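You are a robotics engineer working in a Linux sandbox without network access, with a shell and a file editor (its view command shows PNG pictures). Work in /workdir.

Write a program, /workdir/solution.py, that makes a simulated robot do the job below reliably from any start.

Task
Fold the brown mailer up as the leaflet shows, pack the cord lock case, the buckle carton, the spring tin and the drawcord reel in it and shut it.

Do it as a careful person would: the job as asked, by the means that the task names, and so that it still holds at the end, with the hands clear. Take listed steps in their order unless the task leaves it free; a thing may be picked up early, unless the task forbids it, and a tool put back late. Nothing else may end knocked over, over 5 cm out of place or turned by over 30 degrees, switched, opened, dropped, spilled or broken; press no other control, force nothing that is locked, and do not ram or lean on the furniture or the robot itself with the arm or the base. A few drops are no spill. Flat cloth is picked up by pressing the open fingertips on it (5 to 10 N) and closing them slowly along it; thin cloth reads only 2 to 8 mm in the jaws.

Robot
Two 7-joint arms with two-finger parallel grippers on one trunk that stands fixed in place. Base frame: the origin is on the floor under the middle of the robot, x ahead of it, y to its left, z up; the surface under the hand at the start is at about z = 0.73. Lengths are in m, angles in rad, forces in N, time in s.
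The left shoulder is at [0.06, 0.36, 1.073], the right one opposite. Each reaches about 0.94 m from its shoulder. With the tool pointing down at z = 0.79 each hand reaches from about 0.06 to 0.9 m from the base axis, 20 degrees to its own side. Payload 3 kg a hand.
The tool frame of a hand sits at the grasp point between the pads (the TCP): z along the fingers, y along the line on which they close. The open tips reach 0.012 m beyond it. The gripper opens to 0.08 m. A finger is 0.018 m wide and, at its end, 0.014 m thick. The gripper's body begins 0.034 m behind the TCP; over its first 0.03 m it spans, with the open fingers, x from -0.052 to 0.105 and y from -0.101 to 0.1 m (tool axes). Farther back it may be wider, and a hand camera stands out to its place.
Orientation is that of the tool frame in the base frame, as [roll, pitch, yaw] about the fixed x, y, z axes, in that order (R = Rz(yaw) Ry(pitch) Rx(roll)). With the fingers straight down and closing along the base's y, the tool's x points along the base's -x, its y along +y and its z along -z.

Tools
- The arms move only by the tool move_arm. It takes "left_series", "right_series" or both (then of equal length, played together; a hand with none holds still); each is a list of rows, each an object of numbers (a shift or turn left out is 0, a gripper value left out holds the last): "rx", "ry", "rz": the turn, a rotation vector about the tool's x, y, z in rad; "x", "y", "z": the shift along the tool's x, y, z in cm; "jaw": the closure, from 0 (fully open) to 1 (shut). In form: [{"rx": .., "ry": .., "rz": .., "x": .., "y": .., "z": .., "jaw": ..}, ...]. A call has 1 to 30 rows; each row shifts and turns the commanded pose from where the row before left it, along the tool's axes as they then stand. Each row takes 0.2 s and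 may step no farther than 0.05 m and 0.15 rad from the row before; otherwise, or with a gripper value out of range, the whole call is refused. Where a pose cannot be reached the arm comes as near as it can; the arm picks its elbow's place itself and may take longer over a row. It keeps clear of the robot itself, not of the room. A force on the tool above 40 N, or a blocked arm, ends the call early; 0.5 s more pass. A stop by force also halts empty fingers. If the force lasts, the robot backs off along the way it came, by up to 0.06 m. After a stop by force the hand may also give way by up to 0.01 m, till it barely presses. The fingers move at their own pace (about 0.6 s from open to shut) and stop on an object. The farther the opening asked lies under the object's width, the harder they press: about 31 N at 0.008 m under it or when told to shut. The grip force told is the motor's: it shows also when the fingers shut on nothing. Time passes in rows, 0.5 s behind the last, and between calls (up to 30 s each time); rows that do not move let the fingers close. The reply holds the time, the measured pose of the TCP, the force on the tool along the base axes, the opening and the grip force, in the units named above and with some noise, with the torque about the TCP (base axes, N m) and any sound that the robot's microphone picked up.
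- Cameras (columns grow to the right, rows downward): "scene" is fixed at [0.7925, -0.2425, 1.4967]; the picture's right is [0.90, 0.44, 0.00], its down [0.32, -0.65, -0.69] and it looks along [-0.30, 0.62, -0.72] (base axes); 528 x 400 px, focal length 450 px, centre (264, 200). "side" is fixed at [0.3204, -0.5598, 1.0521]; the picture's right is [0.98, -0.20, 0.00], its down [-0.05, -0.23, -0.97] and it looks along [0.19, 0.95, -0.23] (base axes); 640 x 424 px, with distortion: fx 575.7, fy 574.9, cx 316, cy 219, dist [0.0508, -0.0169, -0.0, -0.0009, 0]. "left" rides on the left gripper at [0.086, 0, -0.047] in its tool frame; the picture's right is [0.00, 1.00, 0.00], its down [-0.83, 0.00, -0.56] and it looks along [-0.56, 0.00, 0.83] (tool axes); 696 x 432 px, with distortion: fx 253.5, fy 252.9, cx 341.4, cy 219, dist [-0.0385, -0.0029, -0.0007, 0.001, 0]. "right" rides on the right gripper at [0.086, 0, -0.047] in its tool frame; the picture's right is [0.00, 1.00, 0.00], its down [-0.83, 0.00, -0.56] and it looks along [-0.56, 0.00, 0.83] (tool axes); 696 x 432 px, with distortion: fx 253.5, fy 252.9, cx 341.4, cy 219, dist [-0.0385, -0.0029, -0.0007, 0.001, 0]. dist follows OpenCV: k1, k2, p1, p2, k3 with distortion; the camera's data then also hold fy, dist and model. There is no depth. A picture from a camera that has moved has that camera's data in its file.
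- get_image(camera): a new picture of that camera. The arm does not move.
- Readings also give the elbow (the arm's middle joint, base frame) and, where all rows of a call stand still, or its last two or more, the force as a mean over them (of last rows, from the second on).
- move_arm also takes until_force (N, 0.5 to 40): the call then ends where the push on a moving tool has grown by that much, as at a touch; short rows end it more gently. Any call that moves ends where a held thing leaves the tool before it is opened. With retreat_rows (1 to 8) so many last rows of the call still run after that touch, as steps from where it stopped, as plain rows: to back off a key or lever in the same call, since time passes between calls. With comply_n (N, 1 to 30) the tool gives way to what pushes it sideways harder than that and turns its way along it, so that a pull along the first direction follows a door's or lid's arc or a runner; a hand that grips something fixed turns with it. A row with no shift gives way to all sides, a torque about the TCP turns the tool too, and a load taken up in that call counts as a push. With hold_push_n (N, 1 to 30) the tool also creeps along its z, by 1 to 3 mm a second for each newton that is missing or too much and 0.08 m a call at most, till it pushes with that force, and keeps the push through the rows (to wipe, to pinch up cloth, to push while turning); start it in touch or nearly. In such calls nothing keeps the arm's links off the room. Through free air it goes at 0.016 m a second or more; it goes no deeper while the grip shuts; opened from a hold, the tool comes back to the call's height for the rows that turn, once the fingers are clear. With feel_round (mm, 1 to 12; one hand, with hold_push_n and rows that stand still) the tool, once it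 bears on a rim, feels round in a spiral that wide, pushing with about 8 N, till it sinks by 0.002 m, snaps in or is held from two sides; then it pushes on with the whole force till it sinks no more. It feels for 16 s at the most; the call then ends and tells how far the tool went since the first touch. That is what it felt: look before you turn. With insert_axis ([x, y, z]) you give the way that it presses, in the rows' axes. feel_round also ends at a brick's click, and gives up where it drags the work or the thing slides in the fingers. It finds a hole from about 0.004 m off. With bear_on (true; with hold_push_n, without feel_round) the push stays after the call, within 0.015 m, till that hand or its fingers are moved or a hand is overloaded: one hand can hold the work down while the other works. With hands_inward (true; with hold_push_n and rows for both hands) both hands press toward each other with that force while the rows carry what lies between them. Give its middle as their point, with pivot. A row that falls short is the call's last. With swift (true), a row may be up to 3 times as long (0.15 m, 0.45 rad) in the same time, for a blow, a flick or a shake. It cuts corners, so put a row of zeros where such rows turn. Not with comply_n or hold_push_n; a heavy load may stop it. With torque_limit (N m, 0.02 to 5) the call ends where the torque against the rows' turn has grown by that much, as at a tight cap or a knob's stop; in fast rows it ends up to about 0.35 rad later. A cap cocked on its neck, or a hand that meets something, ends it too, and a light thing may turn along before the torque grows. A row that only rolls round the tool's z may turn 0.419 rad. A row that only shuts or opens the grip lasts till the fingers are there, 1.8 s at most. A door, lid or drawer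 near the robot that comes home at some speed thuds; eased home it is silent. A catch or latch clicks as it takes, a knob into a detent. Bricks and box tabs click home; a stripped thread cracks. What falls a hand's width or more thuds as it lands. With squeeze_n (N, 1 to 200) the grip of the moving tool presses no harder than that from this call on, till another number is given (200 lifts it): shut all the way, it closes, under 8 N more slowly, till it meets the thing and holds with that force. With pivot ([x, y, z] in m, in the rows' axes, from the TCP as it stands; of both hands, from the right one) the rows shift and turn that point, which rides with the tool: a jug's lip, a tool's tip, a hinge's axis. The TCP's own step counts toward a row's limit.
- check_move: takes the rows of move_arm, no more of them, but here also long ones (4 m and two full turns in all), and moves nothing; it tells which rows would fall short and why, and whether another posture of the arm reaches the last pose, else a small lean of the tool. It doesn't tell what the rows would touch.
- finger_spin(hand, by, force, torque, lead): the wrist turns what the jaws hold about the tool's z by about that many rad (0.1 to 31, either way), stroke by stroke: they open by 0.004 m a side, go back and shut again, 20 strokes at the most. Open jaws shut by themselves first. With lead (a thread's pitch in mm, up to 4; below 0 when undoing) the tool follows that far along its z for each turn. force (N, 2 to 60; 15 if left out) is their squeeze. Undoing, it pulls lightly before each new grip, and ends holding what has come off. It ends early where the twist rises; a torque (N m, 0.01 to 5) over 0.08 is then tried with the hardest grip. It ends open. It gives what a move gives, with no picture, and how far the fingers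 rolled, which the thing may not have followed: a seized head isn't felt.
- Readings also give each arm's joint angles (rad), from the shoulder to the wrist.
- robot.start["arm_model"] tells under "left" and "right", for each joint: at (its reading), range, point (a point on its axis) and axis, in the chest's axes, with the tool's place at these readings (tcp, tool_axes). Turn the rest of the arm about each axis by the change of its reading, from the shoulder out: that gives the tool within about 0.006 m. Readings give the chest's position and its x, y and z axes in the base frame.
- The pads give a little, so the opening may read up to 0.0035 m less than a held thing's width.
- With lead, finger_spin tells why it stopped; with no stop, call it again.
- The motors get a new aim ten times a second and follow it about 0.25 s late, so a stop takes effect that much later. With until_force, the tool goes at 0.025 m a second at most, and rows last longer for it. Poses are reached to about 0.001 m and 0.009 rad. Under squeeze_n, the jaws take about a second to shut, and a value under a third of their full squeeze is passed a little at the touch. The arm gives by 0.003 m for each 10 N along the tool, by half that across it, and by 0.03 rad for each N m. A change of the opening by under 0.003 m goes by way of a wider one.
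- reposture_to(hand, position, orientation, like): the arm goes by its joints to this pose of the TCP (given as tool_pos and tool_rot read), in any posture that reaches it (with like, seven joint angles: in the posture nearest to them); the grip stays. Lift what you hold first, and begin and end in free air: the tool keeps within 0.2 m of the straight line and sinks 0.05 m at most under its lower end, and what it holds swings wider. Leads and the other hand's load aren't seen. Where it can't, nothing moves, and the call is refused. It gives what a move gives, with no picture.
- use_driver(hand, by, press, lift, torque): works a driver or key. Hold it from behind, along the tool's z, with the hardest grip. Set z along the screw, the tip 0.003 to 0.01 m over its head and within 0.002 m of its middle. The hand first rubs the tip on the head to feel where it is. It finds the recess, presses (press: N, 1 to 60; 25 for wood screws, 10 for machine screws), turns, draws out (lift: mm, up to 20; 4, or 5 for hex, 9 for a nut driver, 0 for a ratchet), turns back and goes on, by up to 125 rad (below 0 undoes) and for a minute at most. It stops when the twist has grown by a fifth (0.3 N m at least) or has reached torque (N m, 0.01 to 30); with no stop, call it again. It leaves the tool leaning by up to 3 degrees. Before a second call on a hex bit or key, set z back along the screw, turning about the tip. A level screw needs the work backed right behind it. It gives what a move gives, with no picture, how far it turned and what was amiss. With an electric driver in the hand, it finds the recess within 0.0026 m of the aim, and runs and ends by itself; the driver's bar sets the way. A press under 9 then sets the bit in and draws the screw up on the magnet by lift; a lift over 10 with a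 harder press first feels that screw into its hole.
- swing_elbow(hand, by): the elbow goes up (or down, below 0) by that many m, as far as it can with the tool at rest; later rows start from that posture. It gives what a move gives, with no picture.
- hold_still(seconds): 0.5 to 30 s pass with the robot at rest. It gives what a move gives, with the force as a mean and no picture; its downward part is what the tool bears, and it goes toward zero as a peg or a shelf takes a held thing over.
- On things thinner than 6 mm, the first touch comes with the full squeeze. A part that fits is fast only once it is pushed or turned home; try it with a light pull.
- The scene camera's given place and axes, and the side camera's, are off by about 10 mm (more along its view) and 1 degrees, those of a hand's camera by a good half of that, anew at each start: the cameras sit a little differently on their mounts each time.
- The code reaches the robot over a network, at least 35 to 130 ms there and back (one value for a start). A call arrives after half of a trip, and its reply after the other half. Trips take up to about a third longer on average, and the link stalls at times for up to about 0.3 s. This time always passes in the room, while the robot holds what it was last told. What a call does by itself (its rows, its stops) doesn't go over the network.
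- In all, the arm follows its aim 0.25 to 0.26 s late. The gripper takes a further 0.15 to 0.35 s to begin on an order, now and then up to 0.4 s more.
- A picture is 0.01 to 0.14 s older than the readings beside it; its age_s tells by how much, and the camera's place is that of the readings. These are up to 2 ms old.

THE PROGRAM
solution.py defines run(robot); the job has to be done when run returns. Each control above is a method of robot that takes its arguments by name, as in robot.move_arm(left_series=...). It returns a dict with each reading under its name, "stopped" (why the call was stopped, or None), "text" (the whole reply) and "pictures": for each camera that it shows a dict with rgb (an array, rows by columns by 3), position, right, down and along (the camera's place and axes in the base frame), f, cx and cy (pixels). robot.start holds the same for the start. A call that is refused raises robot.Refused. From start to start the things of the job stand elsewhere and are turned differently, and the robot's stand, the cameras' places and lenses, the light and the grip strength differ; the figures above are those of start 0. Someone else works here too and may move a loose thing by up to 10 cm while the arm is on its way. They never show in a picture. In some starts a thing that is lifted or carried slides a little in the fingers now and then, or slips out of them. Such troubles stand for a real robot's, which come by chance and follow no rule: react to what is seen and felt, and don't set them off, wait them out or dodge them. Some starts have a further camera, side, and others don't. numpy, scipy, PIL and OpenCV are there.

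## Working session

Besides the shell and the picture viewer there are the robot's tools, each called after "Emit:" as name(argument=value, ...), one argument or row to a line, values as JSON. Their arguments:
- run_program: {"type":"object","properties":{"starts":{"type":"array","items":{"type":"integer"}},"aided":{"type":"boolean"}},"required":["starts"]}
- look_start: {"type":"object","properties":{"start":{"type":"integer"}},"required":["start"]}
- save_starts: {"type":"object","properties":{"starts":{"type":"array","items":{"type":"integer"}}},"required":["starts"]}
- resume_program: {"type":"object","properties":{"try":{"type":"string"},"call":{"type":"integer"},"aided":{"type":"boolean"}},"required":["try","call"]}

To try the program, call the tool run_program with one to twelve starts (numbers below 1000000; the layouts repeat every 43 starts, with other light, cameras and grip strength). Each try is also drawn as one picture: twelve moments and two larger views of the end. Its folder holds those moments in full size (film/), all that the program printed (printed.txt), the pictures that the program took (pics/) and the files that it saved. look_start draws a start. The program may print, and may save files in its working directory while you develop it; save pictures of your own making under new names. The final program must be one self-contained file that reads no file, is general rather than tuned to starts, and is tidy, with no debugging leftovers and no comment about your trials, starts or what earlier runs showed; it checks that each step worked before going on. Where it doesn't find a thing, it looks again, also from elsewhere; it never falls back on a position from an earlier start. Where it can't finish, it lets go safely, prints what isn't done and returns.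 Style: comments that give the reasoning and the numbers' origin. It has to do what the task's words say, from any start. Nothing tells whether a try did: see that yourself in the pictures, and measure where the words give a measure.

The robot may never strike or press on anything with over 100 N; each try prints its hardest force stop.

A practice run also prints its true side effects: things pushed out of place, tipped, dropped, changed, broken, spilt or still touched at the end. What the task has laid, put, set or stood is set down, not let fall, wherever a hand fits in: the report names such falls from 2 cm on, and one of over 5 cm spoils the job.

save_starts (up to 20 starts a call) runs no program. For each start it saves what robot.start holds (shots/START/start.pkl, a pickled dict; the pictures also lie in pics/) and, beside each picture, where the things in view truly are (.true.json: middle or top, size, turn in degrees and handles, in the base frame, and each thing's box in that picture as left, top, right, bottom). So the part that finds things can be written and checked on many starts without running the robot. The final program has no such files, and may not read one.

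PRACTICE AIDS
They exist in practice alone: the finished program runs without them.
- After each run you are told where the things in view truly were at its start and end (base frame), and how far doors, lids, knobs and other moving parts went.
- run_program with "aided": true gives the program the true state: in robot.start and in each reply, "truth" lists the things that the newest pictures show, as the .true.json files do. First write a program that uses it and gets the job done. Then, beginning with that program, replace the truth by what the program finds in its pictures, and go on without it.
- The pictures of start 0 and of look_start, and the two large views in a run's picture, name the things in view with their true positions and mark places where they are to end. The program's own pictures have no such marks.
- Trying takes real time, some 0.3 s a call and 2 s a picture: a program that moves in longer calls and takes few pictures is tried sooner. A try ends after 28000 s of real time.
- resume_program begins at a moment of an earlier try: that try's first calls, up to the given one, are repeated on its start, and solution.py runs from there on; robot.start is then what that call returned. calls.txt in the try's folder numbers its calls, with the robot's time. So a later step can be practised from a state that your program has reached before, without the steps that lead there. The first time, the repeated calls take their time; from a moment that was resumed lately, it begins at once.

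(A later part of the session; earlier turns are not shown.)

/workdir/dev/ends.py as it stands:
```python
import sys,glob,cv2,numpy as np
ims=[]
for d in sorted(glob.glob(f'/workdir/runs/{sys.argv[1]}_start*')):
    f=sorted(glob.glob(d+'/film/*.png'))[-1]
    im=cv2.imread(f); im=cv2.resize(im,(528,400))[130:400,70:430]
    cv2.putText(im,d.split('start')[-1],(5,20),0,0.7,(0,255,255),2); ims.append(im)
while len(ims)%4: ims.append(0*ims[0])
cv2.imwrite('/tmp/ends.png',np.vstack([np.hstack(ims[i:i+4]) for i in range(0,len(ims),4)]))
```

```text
truly, at the start (base frame, m): brown mailer middle [0.573, 0.222, 0.731], turned 127.0 degrees; cord lock case middle [0.57, 0.44, 0.741], turned 166.0 degrees; brown mailer inside top [0.57, 0.22, 0.733], turned 127.0 degrees; buckle carton middle [0.432, 0.491, 0.74], turned 53.0 degrees; spring tin middle [0.71, 0.405, 0.74], turned -156.0 degrees; drawcord reel middle [0.668, 0.574, 0.74], turned 146.0 degrees; brown mailer left lid wing middle [0.5, 0.039, 0.731], turned to 0.0 degrees (shut 90.0, open 0.0); brown mailer lid middle [0.439, 0.122, 0.731], turned to -0.0 degrees (shut 90.0, open 0.0); brown mailer left back ear middle [0.575, 0.081, 0.731], turned to 0.0 degrees (shut 90.0, open 0.0); brown mailer back wall middle [0.505, 0.172, 0.731], turned to -0.0 degrees (shut 90.0, open 0.0); brown mailer tuck flap middle [0.375, 0.075, 0.731], turned to -0.0 degrees (shut 90.0, open 0.0); liner ring middle [0.475, -0.115, 0.75], turned -90.0 degrees; brown mailer right lid wing middle [0.377, 0.205, 0.731], turned to 0.0 degrees (shut 90.0, open 0.0); brown mailer left outer wall middle [0.646, 0.124, 0.731], turned to -0.0 degrees (shut 90.0, open 0.0); brown mailer left wall top middle [0.665, 0.098, 0.731], turned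 to 0.0 degrees (shut 90.0, open 0.0); brown mailer right back ear middle [0.438, 0.264, 0.731], turned to 0.0 degrees (shut 90.0, open 0.0)
truly, at the end (base frame, m): brown mailer middle [0.48, 0.183, 0.731], turned -90.0 degrees; cord lock case middle [0.508, 0.205, 0.744], turned -90.0 degrees; brown mailer inside top [0.484, 0.183, 0.733], turned -90.0 degrees; buckle carton middle [0.456, 0.143, 0.743], turned 90.0 degrees; spring tin middle [0.507, 0.137, 0.743], turned -119.0 degrees; drawcord reel middle [0.454, 0.216, 0.743], turned 56.0 degrees; brown mailer left wall top middle [0.481, 0.274, 0.79], turned to 88.9 degrees (shut 90.0, open 0.0); brown mailer right wall top middle [0.48, 0.093, 0.79], turned to 80.8 degrees (shut 90.0, open 0.0); brown mailer left lid wing middle [0.481, 0.264, 0.768], turned to 94.8 degrees (shut 90.0, open 0.0); brown mailer left outer wall middle [0.481, 0.277, 0.761], turned to 89.5 degrees (shut 90.0, open 0.0); brown mailer right lid wing middle [0.48, 0.103, 0.768], turned to 95.2 degrees (shut 90.0, open 0.0); brown mailer left inner wall middle [0.481, 0.27, 0.761], turned to 90.4 degrees (shut 90.0, open 0.0); brown mailer right outer wall middle [0.48, 0.09, 0.761], turned to 89.6 degrees (shut 90.0, open 0.0); brown mailer left front ear middle [0.449, 0.274, 0.76], turned to 89.5 degrees (shut 90.0, open 0.0); brown mailer right inner wall middle [0.48, 0.097, 0.762], turned to 98.4 degrees (shut 90.0, open 0.0); brown mailer left back ear middle [0.511, 0.273, 0.759], turned to 89.5 degrees (shut 90.0, open 0.0)
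truly, parts that move: brown mailer left lid wing turns from 90 (shut) to 0 (open) degrees: 0 at the start, -3.5 to 172 on the way, 94.8 at the end; brown mailer lid turns from 90 (shut) to 0 (open) degrees: -0 at the start, -0.6 to 89.8 on the way, 89.8 at the end; brown mailer left back ear turns from 90 (shut) to 0 (open) degrees: 0 at the start, 0 to 144.6 on the way, 89.5 at the end; brown mailer back wall turns from 90 (shut) to 0 (open) degrees: -0 at the start, -0.1 to 91.3 on the way, 90.8 at the end; brown mailer tuck flap turns from 90 (shut) to 0 (open) degrees: -0 at the start, -2.1 to 112.9 on the way, 89.7 at the end; brown mailer right lid wing turns from 90 (shut) to 0 (open) degrees: 0 at the start, -1.8 to 172 on the way, 95.2 at the end; brown mailer left outer wall turns from 90 (shut) to 0 (open) degrees: -0 at the start, -0 to 90.4 on the way, 89.5 at the end; brown mailer left wall top turns from 90 (shut) to 0 (open) degrees: 0 at the start, 0 to 90.9 on the way, 88.9 at the end
The mailer is folded, packed and shut.

start 305: the program ran to its end; ended at 788 s after 407 calls; force stops 0; side effects: none; picture: runs/108_start305/film.png
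truly, at the start (base frame, m): brown mailer middle [0.5, 0.119, 0.731], turned -157.0 degrees; cord lock case middle [0.672, 0.325, 0.741], turned -88.0 degrees; brown mailer inside top [0.501, 0.115, 0.733], turned -157.0 degrees; buckle carton middle [0.426, 0.284, 0.74], turned 79.0 degrees; spring tin middle [0.731, 0.405, 0.74], turned -178.0 degrees; drawcord reel middle [0.593, 0.369, 0.74], turned 145.0 degrees; brown mailer back wall middle [0.533, 0.041, 0.731], turned to -0.0 degrees (shut 90.0, open 0.0); brown mailer lid middle [0.565, -0.035, 0.731], turned to -0.0 degrees (shut 90.0, open 0.0); brown mailer right back ear middle [0.427, -0.002, 0.731], turned to 0.0 degrees (shut 90.0, open 0.0); brown mailer right lid wing middle [0.47, -0.076, 0.731], turned to 0.0 degrees (shut 90.0, open 0.0); brown mailer left back ear middle [0.637, 0.087, 0.731], turned to 0.0 degrees (shut 90.0, open 0.0); brown mailer left lid wing middle [0.661, 0.004, 0.731], turned to 0.0 degrees (shut 90.0, open 0.0); brown mailer tuck flap middle [0.596, -0.108, 0.731], turned to -0.0 degrees (shut 90.0, open 0.0); brown mailer right outer wall middle [0.387, 0.071, 0.731], turned to -0.0 degrees (shut 90.0, open 0.0); brown mailer left outer wall middle [0.612, 0.167, 0.731], turned to -0.0 degrees (shut 90.0, open 0.0); brown mailer right wall top middle [0.357, 0.058, 0.731], turned to -0.0 degrees (shut 90.0, open 0.0)
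truly, at the end (base frame, m): brown mailer middle [0.481, 0.037, 0.731], turned -91.0 degrees; cord lock case middle [0.511, 0.056, 0.744], turned -90.0 degrees; brown mailer inside top [0.485, 0.037, 0.733], turned -91.0 degrees; buckle carton middle [0.462, -0.002, 0.743], turned 89.0 degrees; spring tin middle [0.507, -0.007, 0.743], turned -84.0 degrees; drawcord reel middle [0.456, 0.071, 0.743], turned -125.0 degrees; brown mailer left wall top middle [0.482, 0.127, 0.79], turned to 87.5 degrees (shut 90.0, open 0.0); brown mailer right wall top middle [0.481, -0.053, 0.79], turned to 83.7 degrees (shut 90.0, open 0.0); brown mailer left lid wing middle [0.488, 0.117, 0.767], turned to 93.3 degrees (shut 90.0, open 0.0); brown mailer left outer wall middle [0.482, 0.13, 0.761], turned to 89.5 degrees (shut 90.0, open 0.0); brown mailer left inner wall middle [0.482, 0.123, 0.761], turned to 91.8 degrees (shut 90.0, open 0.0); brown mailer right lid wing middle [0.487, -0.044, 0.767], turned to 93.4 degrees (shut 90.0, open 0.0); brown mailer left back ear middle [0.516, 0.127, 0.761], turned to 89.4 degrees (shut 90.0, open 0.0); brown mailer right outer wall middle [0.481, -0.057, 0.761], turned to 89.5 degrees (shut 90.0, open 0.0); brown mailer left front ear middle [0.451, 0.127, 0.759], turned to 89.5 degrees (shut 90.0, open 0.0); brown mailer right inner wall middle [0.481, -0.05, 0.762], turned to 95.6 degrees (shut 90.0, open 0.0)
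truly, parts that move: brown mailer back wall turns from 90 (shut) to 0 (open) degrees: -0 at the start, -0.1 to 91.3 on the way, 85 at the end; brown mailer lid turns from 90 (shut) to 0 (open) degrees: -0 at the start, -0.4 to 95.7 on the way, 95.7 at the end; brown mailer right back ear turns from 90 (shut) to 0 (open) degrees: 0 at the start, 0 to 146.8 on the way, 89.5 at the end; brown mailer right lid wing turns from 90 (shut) to 0 (open) degrees: 0 at the start, -1.4 to 172 on the way, 93.4 at the end; brown mailer left back ear turns from 90 (shut) to 0 (open) degrees: 0 at the start, 0 to 146 on the way, 89.4 at the end; brown mailer left lid wing turns from 90 (shut) to 0 (open) degrees: 0 at the start, -1.5 to 172 on the way, 93.3 at the end; brown mailer tuck flap turns from 90 (shut) to 0 (open) degrees: -0 at the start, -0.7 to 103.7 on the way, 83.2 at the end; brown mailer right outer wall turns from 90 (shut) to 0 (open) degrees: -0 at the start, -1.1 to 91.8 on the way, 89.5 at the end
bending the left wing: the left wing stands at 71 degrees
bending the right wing: the right wing stands at 70 degrees
The mailer is folded, packed and shut.

start 307: the program ran to its end; ended at 776 s after 399 calls; force stops 0; side effects: none; picture: runs/108_start307/film.png
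truly, at the start (base frame, m): brown mailer middle [0.447, 0.231, 0.731], turned -178.0 degrees; cord lock case middle [0.598, 0.425, 0.741], turned -151.0 degrees; brown mailer inside top [0.447, 0.227, 0.733], turned -178.0 degrees; buckle carton middle [0.493, 0.552, 0.74], turned 103.0 degrees; spring tin middle [0.407, 0.43, 0.74], turned -126.0 degrees; drawcord reel middle [0.317, 0.469, 0.74], turned 81.0 degrees; brown mailer lid middle [0.454, 0.064, 0.731], turned to -0.0 degrees (shut 90.0, open 0.0); brown mailer right lid wing middle [0.351, 0.059, 0.731], turned to 0.0 degrees (shut 90.0, open 0.0); brown mailer tuck flap middle [0.457, -0.015, 0.731], turned to -0.0 degrees (shut 90.0, open 0.0); brown mailer back wall middle [0.451, 0.146, 0.731], turned to -0.0 degrees (shut 90.0, open 0.0); brown mailer right back ear middle [0.336, 0.143, 0.731], turned to 0.0 degrees (shut 90.0, open 0.0); brown mailer left lid wing middle [0.557, 0.067, 0.731], turned to 0.0 degrees (shut 90.0, open 0.0); liner ring middle [0.425, -0.165, 0.75], turned -90.0 degrees; brown mailer left back ear middle [0.565, 0.153, 0.731], turned to 0.0 degrees (shut 90.0, open 0.0); brown mailer right outer wall middle [0.325, 0.226, 0.731], turned to -0.0 degrees (shut 90.0, open 0.0); brown mailer right front ear middle [0.33, 0.309, 0.731], turned to -0.0 degrees (shut 90.0, open 0.0)
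truly, at the end (base frame, m): brown mailer middle [0.479, 0.132, 0.731], turned -89.0 degrees; cord lock case middle [0.506, 0.156, 0.744], turned -89.0 degrees; brown mailer inside top [0.483, 0.133, 0.733], turned -89.0 degrees; buckle carton middle [0.455, 0.092, 0.743], turned -89.0 degrees; spring tin middle [0.506, 0.089, 0.743], turned -116.0 degrees; drawcord reel middle [0.453, 0.165, 0.743], turned 52.0 degrees; brown mailer right wall top middle [0.48, 0.042, 0.79], turned to 87.1 degrees (shut 90.0, open 0.0); brown mailer left wall top middle [0.477, 0.223, 0.79], turned to 87.2 degrees (shut 90.0, open 0.0); brown mailer right lid wing middle [0.485, 0.053, 0.768], turned to 95.3 degrees (shut 90.0, open 0.0); brown mailer left lid wing middle [0.483, 0.213, 0.768], turned to 93.4 degrees (shut 90.0, open 0.0); brown mailer right outer wall middle [0.48, 0.039, 0.761], turned to 89.5 degrees (shut 90.0, open 0.0); brown mailer left outer wall middle [0.477, 0.226, 0.761], turned to 89.5 degrees (shut 90.0, open 0.0); brown mailer right inner wall middle [0.48, 0.046, 0.761], turned to 92.2 degrees (shut 90.0, open 0.0); brown mailer right back ear middle [0.513, 0.043, 0.761], turned to 89.4 degrees (shut 90.0, open 0.0); brown mailer left inner wall middle [0.477, 0.219, 0.761], turned to 92.1 degrees (shut 90.0, open 0.0); brown mailer left back ear middle [0.51, 0.223, 0.761], turned to 89.4 degrees (shut 90.0, open 0.0)
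truly, parts that move: brown mailer lid turns from 90 (shut) to 0 (open) degrees: -0 at the start, -0.2 to 94.8 on the way, 94.8 at the end; brown mailer right lid wing turns from 90 (shut) to 0 (open) degrees: 0 at the start, -1.1 to 172 on the way, 95.3 at the end; brown mailer tuck flap turns from 90 (shut) to 0 (open) degrees: -0 at the start, -2.2 to 103.3 on the way, 84.1 at the end; brown mailer back wall turns from 90 (shut) to 0 (open) degrees: -0 at the start, -0.1 to 91.3 on the way, 85.6 at the end; brown mailer right back ear turns from 90 (shut) to 0 (open) degrees: 0 at the start, 0 to 144.1 on the way, 89.4 at the end; brown mailer left lid wing turns from 90 (shut) to 0 (open) degrees: 0 at the start, -1.5 to 172 on the way, 93.4 at the end; brown mailer left back ear turns from 90 (shut) to 0 (open) degrees: 0 at the start, 0 to 145.1 on the way, 89.4 at the end; brown mailer right outer wall turns from 90 (shut) to 0 (open) degrees: -0 at the start, -0.1 to 91.3 on the way, 89.5 at the end
raising the front wall: the mailer does not look as it should
The mailer is folded, packed and shut.

start 308: the program ran to its end; ended at 770 s after 399 calls; force stops 0; side effects: none; picture: runs/108_start308/film.png
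truly, at the start (base frame, m): brown mailer middle [0.448, 0.136, 0.731], turned -129.0 degrees; cord lock case middle [0.523, 0.563, 0.741], turned -129.0 degrees; brown mailer inside top [0.451, 0.134, 0.733], turned -129.0 degrees; buckle carton middle [0.379, 0.383, 0.74], turned -155.0 degrees; spring tin middle [0.374, 0.572, 0.74], turned -115.0 degrees; drawcord reel middle [0.479, 0.475, 0.74], turned -149.0 degrees; brown mailer lid middle [0.578, 0.032, 0.731], turned to -0.0 degrees (shut 90.0, open 0.0); brown mailer tuck flap middle [0.64, -0.018, 0.731], turned to -0.0 degrees (shut 90.0, open 0.0); brown mailer back wall middle [0.514, 0.083, 0.731], turned to -0.0 degrees (shut 90.0, open 0.0); brown mailer right lid wing middle [0.515, -0.05, 0.731], turned to 0.0 degrees (shut 90.0, open 0.0); brown mailer left lid wing middle [0.644, 0.112, 0.731], turned to 0.0 degrees (shut 90.0, open 0.0); brown mailer right back ear middle [0.441, -0.005, 0.731], turned to 0.0 degrees (shut 90.0, open 0.0); brown mailer left back ear middle [0.584, 0.174, 0.731], turned to 0.0 degrees (shut 90.0, open 0.0); mailer leaflet middle [0.832, 0.155, 0.863], turned -90.0 degrees; brown mailer right outer wall middle [0.371, 0.041, 0.731], turned to -0.0 degrees (shut 90.0, open 0.0); liner ring middle [0.425, -0.165, 0.75], turned -90.0 degrees
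truly, at the end (base frame, m): brown mailer middle [0.48, 0.139, 0.731], turned -90.0 degrees; cord lock case middle [0.51, 0.162, 0.744], turned 90.0 degrees; brown mailer inside top [0.484, 0.139, 0.733], turned -90.0 degrees; buckle carton middle [0.459, 0.1, 0.743], turned -90.0 degrees; spring tin middle [0.506, 0.094, 0.743], turned 158.0 degrees; drawcord reel middle [0.455, 0.171, 0.743], turned -153.0 degrees; brown mailer left wall top middle [0.481, 0.229, 0.79], turned to 88.2 degrees (shut 90.0, open 0.0); brown mailer right wall top middle [0.48, 0.048, 0.79], turned to 84.3 degrees (shut 90.0, open 0.0); brown mailer left lid wing middle [0.487, 0.219, 0.767], turned to 94.3 degrees (shut 90.0, open 0.0); brown mailer left outer wall middle [0.481, 0.232, 0.761], turned to 89.5 degrees (shut 90.0, open 0.0); brown mailer left inner wall middle [0.481, 0.225, 0.761], turned to 91.1 degrees (shut 90.0, open 0.0); brown mailer left back ear middle [0.514, 0.229, 0.761], turned to 89.4 degrees (shut 90.0, open 0.0); brown mailer right lid wing middle [0.486, 0.058, 0.767], turned to 94.7 degrees (shut 90.0, open 0.0); brown mailer right outer wall middle [0.48, 0.045, 0.761], turned to 89.5 degrees (shut 90.0, open 0.0); brown mailer left front ear middle [0.449, 0.229, 0.76], turned to 89.5 degrees (shut 90.0, open 0.0); brown mailer right inner wall middle [0.48, 0.052, 0.762], turned to 95.0 degrees (shut 90.0, open 0.0)
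truly, parts that move: brown mailer lid turns from 90 (shut) to 0 (open) degrees: -0 at the start, -0 to 96.2 on the way, 96.1 at the end; brown mailer tuck flap turns from 90 (shut) to 0 (open) degrees: -0 at the start, -2.6 to 101.6 on the way, 82.7 at the end; brown mailer back wall turns from 90 (shut) to 0 (open) degrees: -0 at the start, -0.1 to 91.3 on the way, 85.3 at the end; brown mailer right lid wing turns from 90 (shut) to 0 (open) degrees: 0 at the start, -1.2 to 172 on the way, 94.7 at the end; brown mailer left lid wing turns from 90 (shut) to 0 (open) degrees: 0 at the start, -0.9 to 172 on the way, 94.3 at the end; brown mailer right back ear turns from 90 (shut) to 0 (open) degrees: 0 at the start, 0 to 143.4 on the way, 89.5 at the end; brown mailer left back ear turns from 90 (shut) to 0 (open) degrees: 0 at the start, 0 to 148.1 on the way, 89.4 at the end; brown mailer right outer wall turns from 90 (shut) to 0 (open) degrees: -0 at the start, -0.5 to 91.8 on the way, 89.5 at the end
The mailer is folded, packed and shut.
```

```bash
cd /workdir; python3 dev/ends.py 108; cmp solution.py bak/solution_107.py && echo same; grep -c "left the tool\|slipped" runs/10[78]_start*/printed.txt | grep -v ":0"; echo; for f in runs/10[78]_start*/printed.txt; do echo "$f $(grep -vc 'folded, packed' $f)"; done | grep -v " 0"
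```

```text
same
runs/107_start287/printed.txt:1
runs/107_start289/printed.txt:2
runs/107_start292/printed.txt:1
runs/108_start298/printed.txt:1
runs/108_start301/printed.txt:2
runs/108_start303/printed.txt:1

runs/107_start287/printed.txt 2
runs/107_start289/printed.txt 3
runs/107_start290/printed.txt 1
runs/107_start292/printed.txt 3
runs/108_start297/printed.txt 1
runs/108_start298/printed.txt 1
runs/108_start300/printed.txt 1
runs/108_start301/printed.txt 3
runs/108_start302/printed.txt 2
runs/108_start303/printed.txt 2
runs/108_start305/printed.txt 2
runs/108_start307/printed.txt 1
```

View /tmp/ends.png

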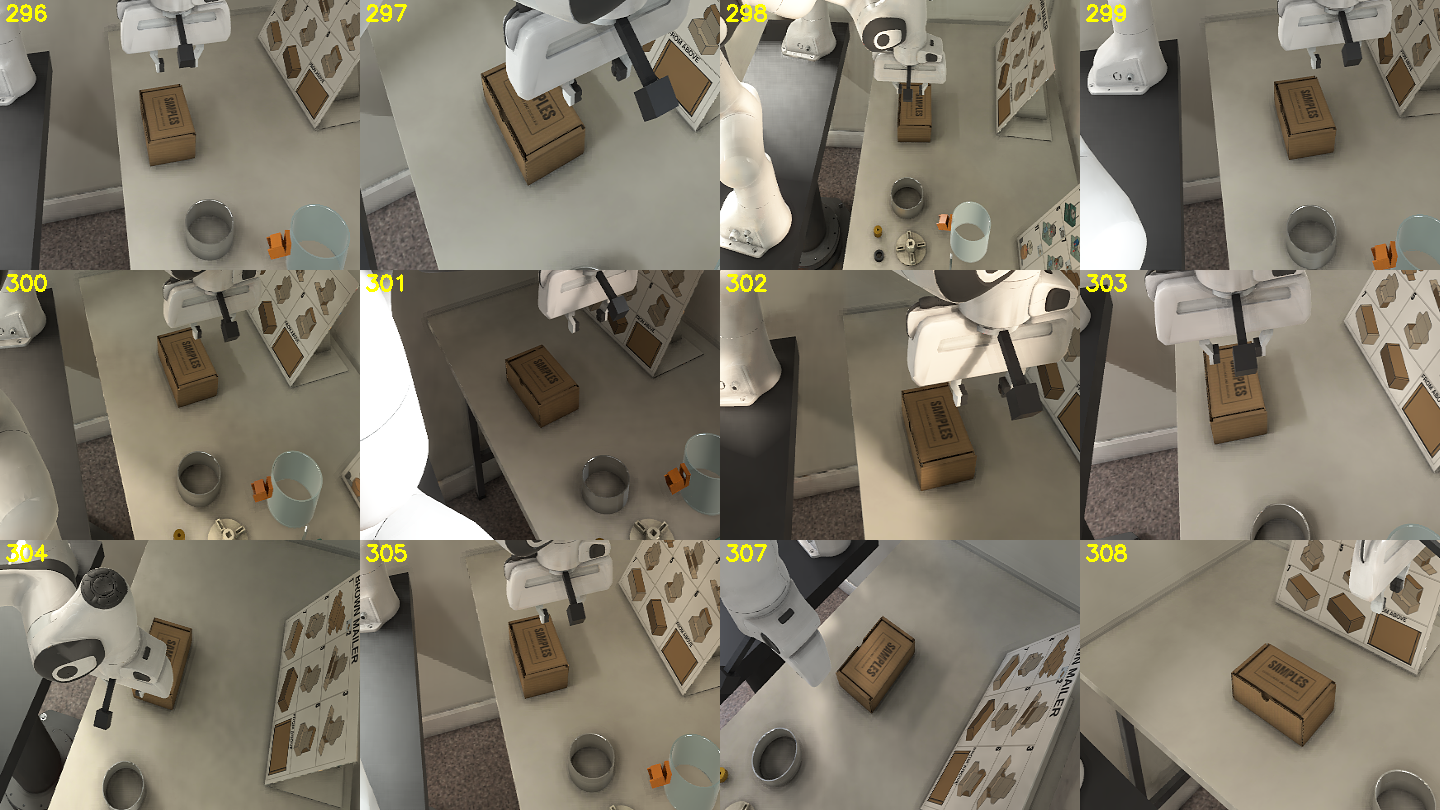

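Emit:
run_program(
  starts=[277,309,310,311,312,313,314,315,316,317,320,349],
)

```text
start 277: the program ran to its end; ended at 759 s after 398 calls; force stops 0; side effects: none; picture: runs/109_start277/film.png
truly, at the start (base frame, m): brown mailer middle [0.561, 0.145, 0.731], turned -144.0 degrees; cord lock case middle [0.465, 0.301, 0.741], turned 65.0 degrees; brown mailer inside top [0.563, 0.142, 0.733], turned -144.0 degrees; buckle carton middle [0.482, 0.435, 0.74], turned -161.0 degrees; spring tin middle [0.508, 0.574, 0.74], turned 131.0 degrees; drawcord reel middle [0.777, 0.516, 0.74], turned -62.0 degrees; brown mailer right outer wall middle [0.461, 0.074, 0.731], turned to -0.0 degrees (shut 90.0, open 0.0); brown mailer right wall top middle [0.435, 0.055, 0.731], turned to 0.0 degrees (shut 90.0, open 0.0); brown mailer right back ear middle [0.517, 0.011, 0.731], turned to 0.0 degrees (shut 90.0, open 0.0); brown mailer right inner wall middle [0.409, 0.036, 0.731], turned to 0.0 degrees (shut 90.0, open 0.0); brown mailer right front ear middle [0.42, 0.146, 0.731], turned to -0.0 degrees (shut 90.0, open 0.0); brown mailer back wall middle [0.61, 0.076, 0.731], turned to -0.0 degrees (shut 90.0, open 0.0); brown mailer front wall middle [0.512, 0.214, 0.731], turned to 0.0 degrees (shut 90.0, open 0.0); brown mailer right lid wing middle [0.575, -0.052, 0.731], turned to 0.0 degrees (shut 90.0, open 0.0); brown mailer lid middle [0.659, 0.009, 0.731], turned to -0.0 degrees (shut 90.0, open 0.0); liner ring middle [0.525, -0.165, 0.75], turned -90.0 degrees
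truly, at the end (base frame, m): brown mailer middle [0.489, 0.136, 0.731], turned -88.0 degrees; cord lock case middle [0.517, 0.158, 0.744], turned 92.0 degrees; brown mailer inside top [0.493, 0.136, 0.733], turned -88.0 degrees; buckle carton middle [0.467, 0.095, 0.743], turned -88.0 degrees; spring tin middle [0.518, 0.093, 0.743], turned 52.0 degrees; drawcord reel middle [0.463, 0.168, 0.743], turned 0.0 degrees; brown mailer left wall top middle [0.486, 0.226, 0.789], turned to 91.8 degrees (shut 90.0, open 0.0); brown mailer right wall top middle [0.492, 0.046, 0.789], turned to 92.8 degrees (shut 90.0, open 0.0); brown mailer left lid wing middle [0.489, 0.216, 0.767], turned to 95.5 degrees (shut 90.0, open 0.0); brown mailer left outer wall middle [0.486, 0.23, 0.761], turned to 89.5 degrees (shut 90.0, open 0.0); brown mailer right lid wing middle [0.494, 0.056, 0.767], turned to 95.5 degrees (shut 90.0, open 0.0); brown mailer left inner wall middle [0.487, 0.222, 0.761], turned to 87.5 degrees (shut 90.0, open 0.0); brown mailer right outer wall middle [0.492, 0.043, 0.761], turned to 89.5 degrees (shut 90.0, open 0.0); brown mailer left front ear middle [0.455, 0.225, 0.759], turned to 89.5 degrees (shut 90.0, open 0.0); brown mailer left back ear middle [0.518, 0.227, 0.76], turned to 89.5 degrees (shut 90.0, open 0.0); brown mailer right front ear middle [0.461, 0.045, 0.759], turned to 89.5 degrees (shut 90.0, open 0.0)
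truly, parts that move: brown mailer right outer wall turns from 90 (shut) to 0 (open) degrees: -0 at the start, -0 to 93.8 on the way, 89.5 at the end; brown mailer right wall top turns from 90 (shut) to 0 (open) degrees: 0 at the start, -0.5 to 97.6 on the way, 92.8 at the end; brown mailer right back ear turns from 90 (shut) to 0 (open) degrees: 0 at the start, 0 to 147.3 on the way, 89.5 at the end; brown mailer right inner wall turns from 90 (shut) to 0 (open) degrees: 0 at the start, 0 to 111 on the way, 86.5 at the end; brown mailer right front ear turns from 90 (shut) to 0 (open) degrees: -0 at the start, -0 to 98.3 on the way, 89.5 at the end; brown mailer back wall turns from 90 (shut) to 0 (open) degrees: -0 at the start, -0.1 to 91.3 on the way, 88.8 at the end; brown mailer front wall turns from 90 (shut) to 0 (open) degrees: 0 at the start, 0 to 123.7 on the way, 89.3 at the end; brown mailer right lid wing turns from 90 (shut) to 0 (open) degrees: 0 at the start, -2.4 to 172 on the way, 95.5 at the end
making room: the cord lock case is not in the jaws
The mailer is folded, packed and shut.

start 309: the program ran to its end; ended at 799 s after 427 calls; force stops 0; side effects: none; picture: runs/109_start309/film.png
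truly, at the start (base frame, m): brown mailer middle [0.415, 0.18, 0.731], turned -114.0 degrees; cord lock case middle [0.704, 0.323, 0.741], turned 119.0 degrees; brown mailer inside top [0.419, 0.178, 0.733], turned -114.0 degrees; buckle carton middle [0.596, 0.391, 0.74], turned 163.0 degrees; spring tin middle [0.559, 0.487, 0.74], turned -5.0 degrees; drawcord reel middle [0.634, 0.507, 0.74], turned 32.0 degrees; brown mailer right back ear middle [0.444, 0.041, 0.731], turned to 0.0 degrees (shut 90.0, open 0.0); brown mailer right lid wing middle [0.526, 0.016, 0.731], turned to 0.0 degrees (shut 90.0, open 0.0); brown mailer back wall middle [0.493, 0.145, 0.731], turned to -0.0 degrees (shut 90.0, open 0.0); brown mailer lid middle [0.568, 0.111, 0.731], turned to -0.0 degrees (shut 90.0, open 0.0); brown mailer right outer wall middle [0.365, 0.068, 0.731], turned to -0.0 degrees (shut 90.0, open 0.0); brown mailer right wall top middle [0.352, 0.039, 0.731], turned to 0.0 degrees (shut 90.0, open 0.0); brown mailer right inner wall middle [0.339, 0.01, 0.731], turned to 0.0 degrees (shut 90.0, open 0.0); brown mailer tuck flap middle [0.64, 0.078, 0.731], turned to -0.0 degrees (shut 90.0, open 0.0); brown mailer right front ear middle [0.293, 0.11, 0.731], turned to -0.0 degrees (shut 90.0, open 0.0); brown mailer left lid wing middle [0.611, 0.205, 0.731], turned to 0.0 degrees (shut 90.0, open 0.0)
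truly, at the end (base frame, m): brown mailer middle [0.49, 0.079, 0.731], turned -88.0 degrees; cord lock case middle [0.518, 0.103, 0.744], turned 92.0 degrees; brown mailer inside top [0.494, 0.079, 0.733], turned -88.0 degrees; buckle carton middle [0.469, 0.04, 0.743], turned -88.0 degrees; spring tin middle [0.517, 0.037, 0.743], turned -91.0 degrees; drawcord reel middle [0.464, 0.112, 0.743], turned 66.0 degrees; brown mailer right wall top middle [0.494, -0.012, 0.79], turned to 84.0 degrees (shut 90.0, open 0.0); brown mailer left wall top middle [0.487, 0.169, 0.79], turned to 86.6 degrees (shut 90.0, open 0.0); brown mailer right lid wing middle [0.5, -0.001, 0.767], turned to 96.6 degrees (shut 90.0, open 0.0); brown mailer right outer wall middle [0.494, -0.015, 0.761], turned to 89.5 degrees (shut 90.0, open 0.0); brown mailer left lid wing middle [0.494, 0.16, 0.767], turned to 93.5 degrees (shut 90.0, open 0.0); brown mailer right inner wall middle [0.493, -0.008, 0.762], turned to 95.2 degrees (shut 90.0, open 0.0); brown mailer left outer wall middle [0.487, 0.172, 0.761], turned to 89.5 degrees (shut 90.0, open 0.0); brown mailer right front ear middle [0.462, -0.012, 0.76], turned to 89.5 degrees (shut 90.0, open 0.0); brown mailer left inner wall middle [0.487, 0.165, 0.761], turned to 92.7 degrees (shut 90.0, open 0.0); brown mailer right back ear middle [0.528, -0.01, 0.761], turned to 89.4 degrees (shut 90.0, open 0.0)
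truly, parts that move: brown mailer right back ear turns from 90 (shut) to 0 (open) degrees: 0 at the start, 0 to 143.8 on the way, 89.4 at the end; brown mailer right lid wing turns from 90 (shut) to 0 (open) degrees: 0 at the start, -1.5 to 172 on the way, 96.6 at the end; brown mailer back wall turns from 90 (shut) to 0 (open) degrees: -0 at the start, -0.1 to 91.3 on the way, 84.2 at the end; brown mailer lid turns from 90 (shut) to 0 (open) degrees: -0 at the start, -0 to 96.5 on the way, 96.5 at the end; brown mailer right outer wall turns from 90 (shut) to 0 (open) degrees: -0 at the start, -0.5 to 91.1 on the way, 89.5 at the end; brown mailer right wall top turns from 90 (shut) to 0 (open) degrees: 0 at the start, -0.4 to 97.7 on the way, 84 at the end; brown mailer right inner wall turns from 90 (shut) to 0 (open) degrees: 0 at the start, 0 to 110.5 on the way, 95.2 at the end; brown mailer tuck flap turns from 90 (shut) to 0 (open) degrees: -0 at the start, -3.3 to 97.2 on the way, 82.2 at the end
folding in the left ears: the left outer wall stands at 0 degrees
packing the drawcord reel: stopped in row 14 (left hand): the held thing left the tool; the commanded pose is now the measured one
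The mailer is folded, packed and shut.

start 310: the program ran to its end; ended at 709 s after 379 calls; force stops 1, the hardest at 40 N; side effects: none; picture: runs/109_start310/film.png
truly, at the start (base frame, m): brown mailer middle [0.499, 0.141, 0.731], turned -46.0 degrees; cord lock case middle [0.692, 0.453, 0.741], turned -21.0 degrees; brown mailer inside top [0.502, 0.144, 0.733], turned -46.0 degrees; buckle carton middle [0.58, 0.527, 0.74], turned -153.0 degrees; spring tin middle [0.529, 0.442, 0.74], turned -81.0 degrees; drawcord reel middle [0.45, 0.439, 0.74], turned -85.0 degrees; brown mailer right inner wall middle [0.63, 0.008, 0.731], turned to 0.0 degrees (shut 90.0, open 0.0); brown mailer right wall top middle [0.608, 0.03, 0.731], turned to 0.0 degrees (shut 90.0, open 0.0); brown mailer right outer wall middle [0.585, 0.054, 0.731], turned to -0.0 degrees (shut 90.0, open 0.0); brown mailer right back ear middle [0.639, 0.118, 0.731], turned to 0.0 degrees (shut 90.0, open 0.0); brown mailer right front ear middle [0.52, 0.001, 0.731], turned to -0.0 degrees (shut 90.0, open 0.0); brown mailer right lid wing middle [0.692, 0.185, 0.731], turned to 0.0 degrees (shut 90.0, open 0.0); brown mailer back wall middle [0.56, 0.2, 0.731], turned to -0.0 degrees (shut 90.0, open 0.0); brown mailer front wall middle [0.439, 0.082, 0.731], turned to 0.0 degrees (shut 90.0, open 0.0); brown mailer left inner wall middle [0.368, 0.274, 0.731], turned to 0.0 degrees (shut 90.0, open 0.0); brown mailer lid middle [0.619, 0.258, 0.731], turned to -0.0 degrees (shut 90.0, open 0.0)
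truly, at the end (base frame, m): brown mailer middle [0.475, 0.092, 0.731], turned -88.0 degrees; cord lock case middle [0.502, 0.116, 0.744], turned -87.0 degrees; brown mailer inside top [0.479, 0.092, 0.733], turned -88.0 degrees; buckle carton middle [0.454, 0.051, 0.743], turned 92.0 degrees; spring tin middle [0.505, 0.051, 0.743], turned -15.0 degrees; drawcord reel middle [0.447, 0.124, 0.743], turned -143.0 degrees; brown mailer left wall top middle [0.472, 0.182, 0.789], turned to 94.1 degrees (shut 90.0, open 0.0); brown mailer right wall top middle [0.479, 0.002, 0.79], turned to 81.9 degrees (shut 90.0, open 0.0); brown mailer left lid wing middle [0.477, 0.173, 0.768], turned to 94.2 degrees (shut 90.0, open 0.0); brown mailer left outer wall middle [0.472, 0.186, 0.761], turned to 89.5 degrees (shut 90.0, open 0.0); brown mailer left back ear middle [0.505, 0.183, 0.761], turned to 89.4 degrees (shut 90.0, open 0.0); brown mailer left inner wall middle [0.472, 0.178, 0.761], turned to 85.1 degrees (shut 90.0, open 0.0); brown mailer left front ear middle [0.44, 0.181, 0.76], turned to 89.5 degrees (shut 90.0, open 0.0); brown mailer right lid wing middle [0.483, 0.012, 0.768], turned to 94.2 degrees (shut 90.0, open 0.0); brown mailer right outer wall middle [0.479, -0.001, 0.761], turned to 89.5 degrees (shut 90.0, open 0.0); liner ring middle [0.475, -0.215, 0.75], turned -90.0 degrees
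truly, parts that move: brown mailer right inner wall turns from 90 (shut) to 0 (open) degrees: 0 at the start, 0 to 110.1 on the way, 97.3 at the end; brown mailer right wall top turns from 90 (shut) to 0 (open) degrees: 0 at the start, -0.4 to 95.1 on the way, 81.9 at the end; brown mailer right outer wall turns from 90 (shut) to 0 (open) degrees: -0 at the start, -0 to 92.2 on the way, 89.5 at the end; brown mailer right back ear turns from 90 (shut) to 0 (open) degrees: 0 at the start, 0 to 144.2 on the way, 89.5 at the end; brown mailer right front ear turns from 90 (shut) to 0 (open) degrees: -0 at the start, -0 to 94.8 on the way, 89.5 at the end; brown mailer right lid wing turns from 90 (shut) to 0 (open) degrees: 0 at the start, -1.4 to 172 on the way, 94.2 at the end; brown mailer back wall turns from 90 (shut) to 0 (open) degrees: -0 at the start, -0.1 to 91.3 on the way, 86.2 at the end; brown mailer front wall turns from 90 (shut) to 0 (open) degrees: 0 at the start, 0 to 124.4 on the way, 88.9 at the end
The mailer is folded, packed and shut.

start 311: the program ran to its end; ended at 687 s after 360 calls; force stops 0; side effects: none; picture: runs/109_start311/film.png
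truly, at the start (base frame, m): brown mailer middle [0.393, 0.119, 0.731], turned -79.0 degrees; cord lock case middle [0.58, 0.456, 0.741], turned 24.0 degrees; brown mailer inside top [0.396, 0.12, 0.733], turned -79.0 degrees; buckle carton middle [0.49, 0.357, 0.74], turned -107.0 degrees; spring tin middle [0.628, 0.312, 0.74], turned 75.0 degrees; drawcord reel middle [0.435, 0.455, 0.74], turned -148.0 degrees; brown mailer right back ear middle [0.496, 0.023, 0.731], turned to 0.0 degrees (shut 90.0, open 0.0); brown mailer back wall middle [0.476, 0.135, 0.731], turned to -0.0 degrees (shut 90.0, open 0.0); brown mailer right outer wall middle [0.416, -0.001, 0.731], turned to -0.0 degrees (shut 90.0, open 0.0); brown mailer right lid wing middle [0.578, 0.05, 0.731], turned to 0.0 degrees (shut 90.0, open 0.0); brown mailer right wall top middle [0.423, -0.033, 0.731], turned to 0.0 degrees (shut 90.0, open 0.0); brown mailer lid middle [0.557, 0.152, 0.731], turned to -0.0 degrees (shut 90.0, open 0.0); brown mailer right inner wall middle [0.429, -0.064, 0.731], turned to 0.0 degrees (shut 90.0, open 0.0); brown mailer right front ear middle [0.333, -0.009, 0.731], turned to -0.0 degrees (shut 90.0, open 0.0); brown mailer front wall middle [0.31, 0.103, 0.731], turned to 0.0 degrees (shut 90.0, open 0.0); brown mailer tuck flap middle [0.634, 0.167, 0.731], turned to -0.0 degrees (shut 90.0, open 0.0)
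truly, at the end (base frame, m): brown mailer middle [0.485, 0.034, 0.731], turned -89.0 degrees; cord lock case middle [0.516, 0.055, 0.744], turned -89.0 degrees; brown mailer inside top [0.489, 0.034, 0.733], turned -89.0 degrees; buckle carton middle [0.463, -0.008, 0.743], turned -89.0 degrees; spring tin middle [0.514, -0.009, 0.743], turned 172.0 degrees; drawcord reel middle [0.459, 0.066, 0.743], turned 153.0 degrees; brown mailer left wall top middle [0.484, 0.124, 0.789], turned to 94.9 degrees (shut 90.0, open 0.0); brown mailer right wall top middle [0.486, -0.056, 0.789], turned to 93.1 degrees (shut 90.0, open 0.0); brown mailer left lid wing middle [0.487, 0.114, 0.768], turned to 95.5 degrees (shut 90.0, open 0.0); brown mailer left outer wall middle [0.484, 0.127, 0.761], turned to 89.6 degrees (shut 90.0, open 0.0); brown mailer right lid wing middle [0.489, -0.047, 0.768], turned to 92.7 degrees (shut 90.0, open 0.0); brown mailer right outer wall middle [0.486, -0.06, 0.761], turned to 89.5 degrees (shut 90.0, open 0.0); brown mailer left inner wall middle [0.484, 0.121, 0.76], turned to 85.3 degrees (shut 90.0, open 0.0); brown mailer left front ear middle [0.453, 0.124, 0.759], turned to 89.5 degrees (shut 90.0, open 0.0); brown mailer left back ear middle [0.516, 0.124, 0.76], turned to 89.5 degrees (shut 90.0, open 0.0); brown mailer right inner wall middle [0.486, -0.052, 0.761], turned to 86.1 degrees (shut 90.0, open 0.0)
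truly, parts that move: brown mailer right back ear turns from 90 (shut) to 0 (open) degrees: 0 at the start, 0 to 145.6 on the way, 89.5 at the end; brown mailer back wall turns from 90 (shut) to 0 (open) degrees: -0 at the start, -0.1 to 91.3 on the way, 88.2 at the end; brown mailer right outer wall turns from 90 (shut) to 0 (open) degrees: -0 at the start, -0 to 94 on the way, 89.5 at the end; brown mailer right lid wing turns from 90 (shut) to 0 (open) degrees: 0 at the start, -0.5 to 172 on the way, 92.7 at the end; brown mailer right wall top turns from 90 (shut) to 0 (open) degrees: 0 at the start, -0.5 to 94.9 on the way, 93.1 at the end; brown mailer lid turns from 90 (shut) to 0 (open) degrees: -0 at the start, -2.4 to 92.5 on the way, 92.5 at the end; brown mailer right inner wall turns from 90 (shut) to 0 (open) degrees: 0 at the start, 0 to 110.1 on the way, 86.1 at the end; brown mailer right front ear turns from 90 (shut) to 0 (open) degrees: -0 at the start, -0.2 to 98.8 on the way, 89.5 at the end
The mailer is folded, packed and shut.

start 312: the program ran to its end; ended at 792 s after 415 calls; force stops 0; side effects: none; picture: runs/109_start312/film.png
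truly, at the start (base frame, m): brown mailer middle [0.592, 0.103, 0.731], turned 160.0 degrees; cord lock case middle [0.595, 0.345, 0.741], turned 85.0 degrees; brown mailer inside top [0.591, 0.099, 0.733], turned 160.0 degrees; buckle carton middle [0.473, 0.387, 0.74], turned 83.0 degrees; spring tin middle [0.76, 0.377, 0.74], turned 35.0 degrees; drawcord reel middle [0.438, 0.282, 0.74], turned 97.0 degrees; brown mailer back wall middle [0.563, 0.024, 0.731], turned to -0.0 degrees (shut 90.0, open 0.0); brown mailer lid middle [0.534, -0.054, 0.731], turned to -0.0 degrees (shut 90.0, open 0.0); brown mailer left back ear middle [0.671, -0.015, 0.731], turned to 0.0 degrees (shut 90.0, open 0.0); brown mailer right back ear middle [0.456, 0.064, 0.731], turned to 0.0 degrees (shut 90.0, open 0.0); brown mailer left lid wing middle [0.631, -0.091, 0.731], turned to 0.0 degrees (shut 90.0, open 0.0); brown mailer left outer wall middle [0.707, 0.061, 0.731], turned to -0.0 degrees (shut 90.0, open 0.0); brown mailer right lid wing middle [0.437, -0.019, 0.731], turned to 0.0 degrees (shut 90.0, open 0.0); brown mailer right outer wall middle [0.477, 0.145, 0.731], turned to -0.0 degrees (shut 90.0, open 0.0); brown mailer front wall middle [0.621, 0.182, 0.731], turned to 0.0 degrees (shut 90.0, open 0.0); brown mailer left wall top middle [0.737, 0.05, 0.731], turned to 0.0 degrees (shut 90.0, open 0.0)
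truly, at the end (base frame, m): brown mailer middle [0.481, 0.038, 0.731], turned -89.0 degrees; cord lock case middle [0.509, 0.059, 0.744], turned 91.0 degrees; brown mailer inside top [0.485, 0.038, 0.733], turned -89.0 degrees; buckle carton middle [0.46, -0.003, 0.743], turned 91.0 degrees; spring tin middle [0.508, -0.006, 0.743], turned 136.0 degrees; drawcord reel middle [0.456, 0.071, 0.743], turned 125.0 degrees; brown mailer left wall top middle [0.48, 0.128, 0.789], turned to 91.2 degrees (shut 90.0, open 0.0); brown mailer right wall top middle [0.482, -0.053, 0.789], turned to 93.4 degrees (shut 90.0, open 0.0); brown mailer left lid wing middle [0.484, 0.118, 0.768], turned to 93.1 degrees (shut 90.0, open 0.0); brown mailer left outer wall middle [0.48, 0.131, 0.761], turned to 89.5 degrees (shut 90.0, open 0.0); brown mailer left inner wall middle [0.48, 0.124, 0.761], turned to 88.1 degrees (shut 90.0, open 0.0); brown mailer right lid wing middle [0.486, -0.043, 0.768], turned to 95.0 degrees (shut 90.0, open 0.0); brown mailer left back ear middle [0.512, 0.128, 0.76], turned to 89.5 degrees (shut 90.0, open 0.0); brown mailer left front ear middle [0.448, 0.127, 0.76], turned to 89.5 degrees (shut 90.0, open 0.0); brown mailer right outer wall middle [0.482, -0.056, 0.761], turned to 89.5 degrees (shut 90.0, open 0.0); brown mailer right inner wall middle [0.482, -0.049, 0.761], turned to 85.8 degrees (shut 90.0, open 0.0)
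truly, parts that move: brown mailer back wall turns from 90 (shut) to 0 (open) degrees: -0 at the start, -0.1 to 91.3 on the way, 87.1 at the end; brown mailer lid turns from 90 (shut) to 0 (open) degrees: -0 at the start, -3.3 to 93 on the way, 92.9 at the end; brown mailer left back ear turns from 90 (shut) to 0 (open) degrees: 0 at the start, -0.1 to 146.3 on the way, 89.5 at the end; brown mailer right back ear turns from 90 (shut) to 0 (open) degrees: 0 at the start, 0 to 145.4 on the way, 89.5 at the end; brown mailer left lid wing turns from 90 (shut) to 0 (open) degrees: 0 at the start, -1.5 to 172 on the way, 93.1 at the end; brown mailer left outer wall turns from 90 (shut) to 0 (open) degrees: -0 at the start, -0 to 90.4 on the way, 89.5 at the end; brown mailer right lid wing turns from 90 (shut) to 0 (open) degrees: 0 at the start, -1.5 to 172 on the way, 95 at the end; brown mailer right outer wall turns from 90 (shut) to 0 (open) degrees: -0 at the start, -0 to 92.9 on the way, 89.5 at the end
packing the cord lock case: stopped in row 7 (left hand): the held thing left the tool; the commanded pose is now the measured one
The mailer is folded, packed and shut.

start 313: the program ran to its end; ended at 716 s after 361 calls; force stops 0; side effects: none; picture: runs/109_start313/film.png
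truly, at the start (base frame, m): brown mailer middle [0.372, 0.156, 0.731], turned -92.0 degrees; cord lock case middle [0.706, 0.538, 0.741], turned 34.0 degrees; brown mailer inside top [0.376, 0.155, 0.733], turned -92.0 degrees; buckle carton middle [0.383, 0.535, 0.74], turned 55.0 degrees; spring tin middle [0.481, 0.478, 0.74], turned 66.0 degrees; drawcord reel middle [0.623, 0.358, 0.74], turned -30.0 degrees; brown mailer right outer wall middle [0.367, 0.033, 0.731], turned to -0.0 degrees (shut 90.0, open 0.0); brown mailer right back ear middle [0.451, 0.038, 0.731], turned to 0.0 degrees (shut 90.0, open 0.0); brown mailer right wall top middle [0.366, 0.001, 0.731], turned to 0.0 degrees (shut 90.0, open 0.0); brown mailer right inner wall middle [0.365, -0.031, 0.731], turned to 0.0 degrees (shut 90.0, open 0.0); brown mailer back wall middle [0.457, 0.152, 0.731], turned to -0.0 degrees (shut 90.0, open 0.0); brown mailer right front ear middle [0.285, 0.045, 0.731], turned to -0.0 degrees (shut 90.0, open 0.0); brown mailer right lid wing middle [0.536, 0.045, 0.731], turned to 0.0 degrees (shut 90.0, open 0.0); brown mailer left inner wall middle [0.38, 0.342, 0.731], turned to 0.0 degrees (shut 90.0, open 0.0); brown mailer front wall middle [0.288, 0.159, 0.731], turned to 0.0 degrees (shut 90.0, open 0.0); brown mailer lid middle [0.54, 0.149, 0.731], turned to -0.0 degrees (shut 90.0, open 0.0)
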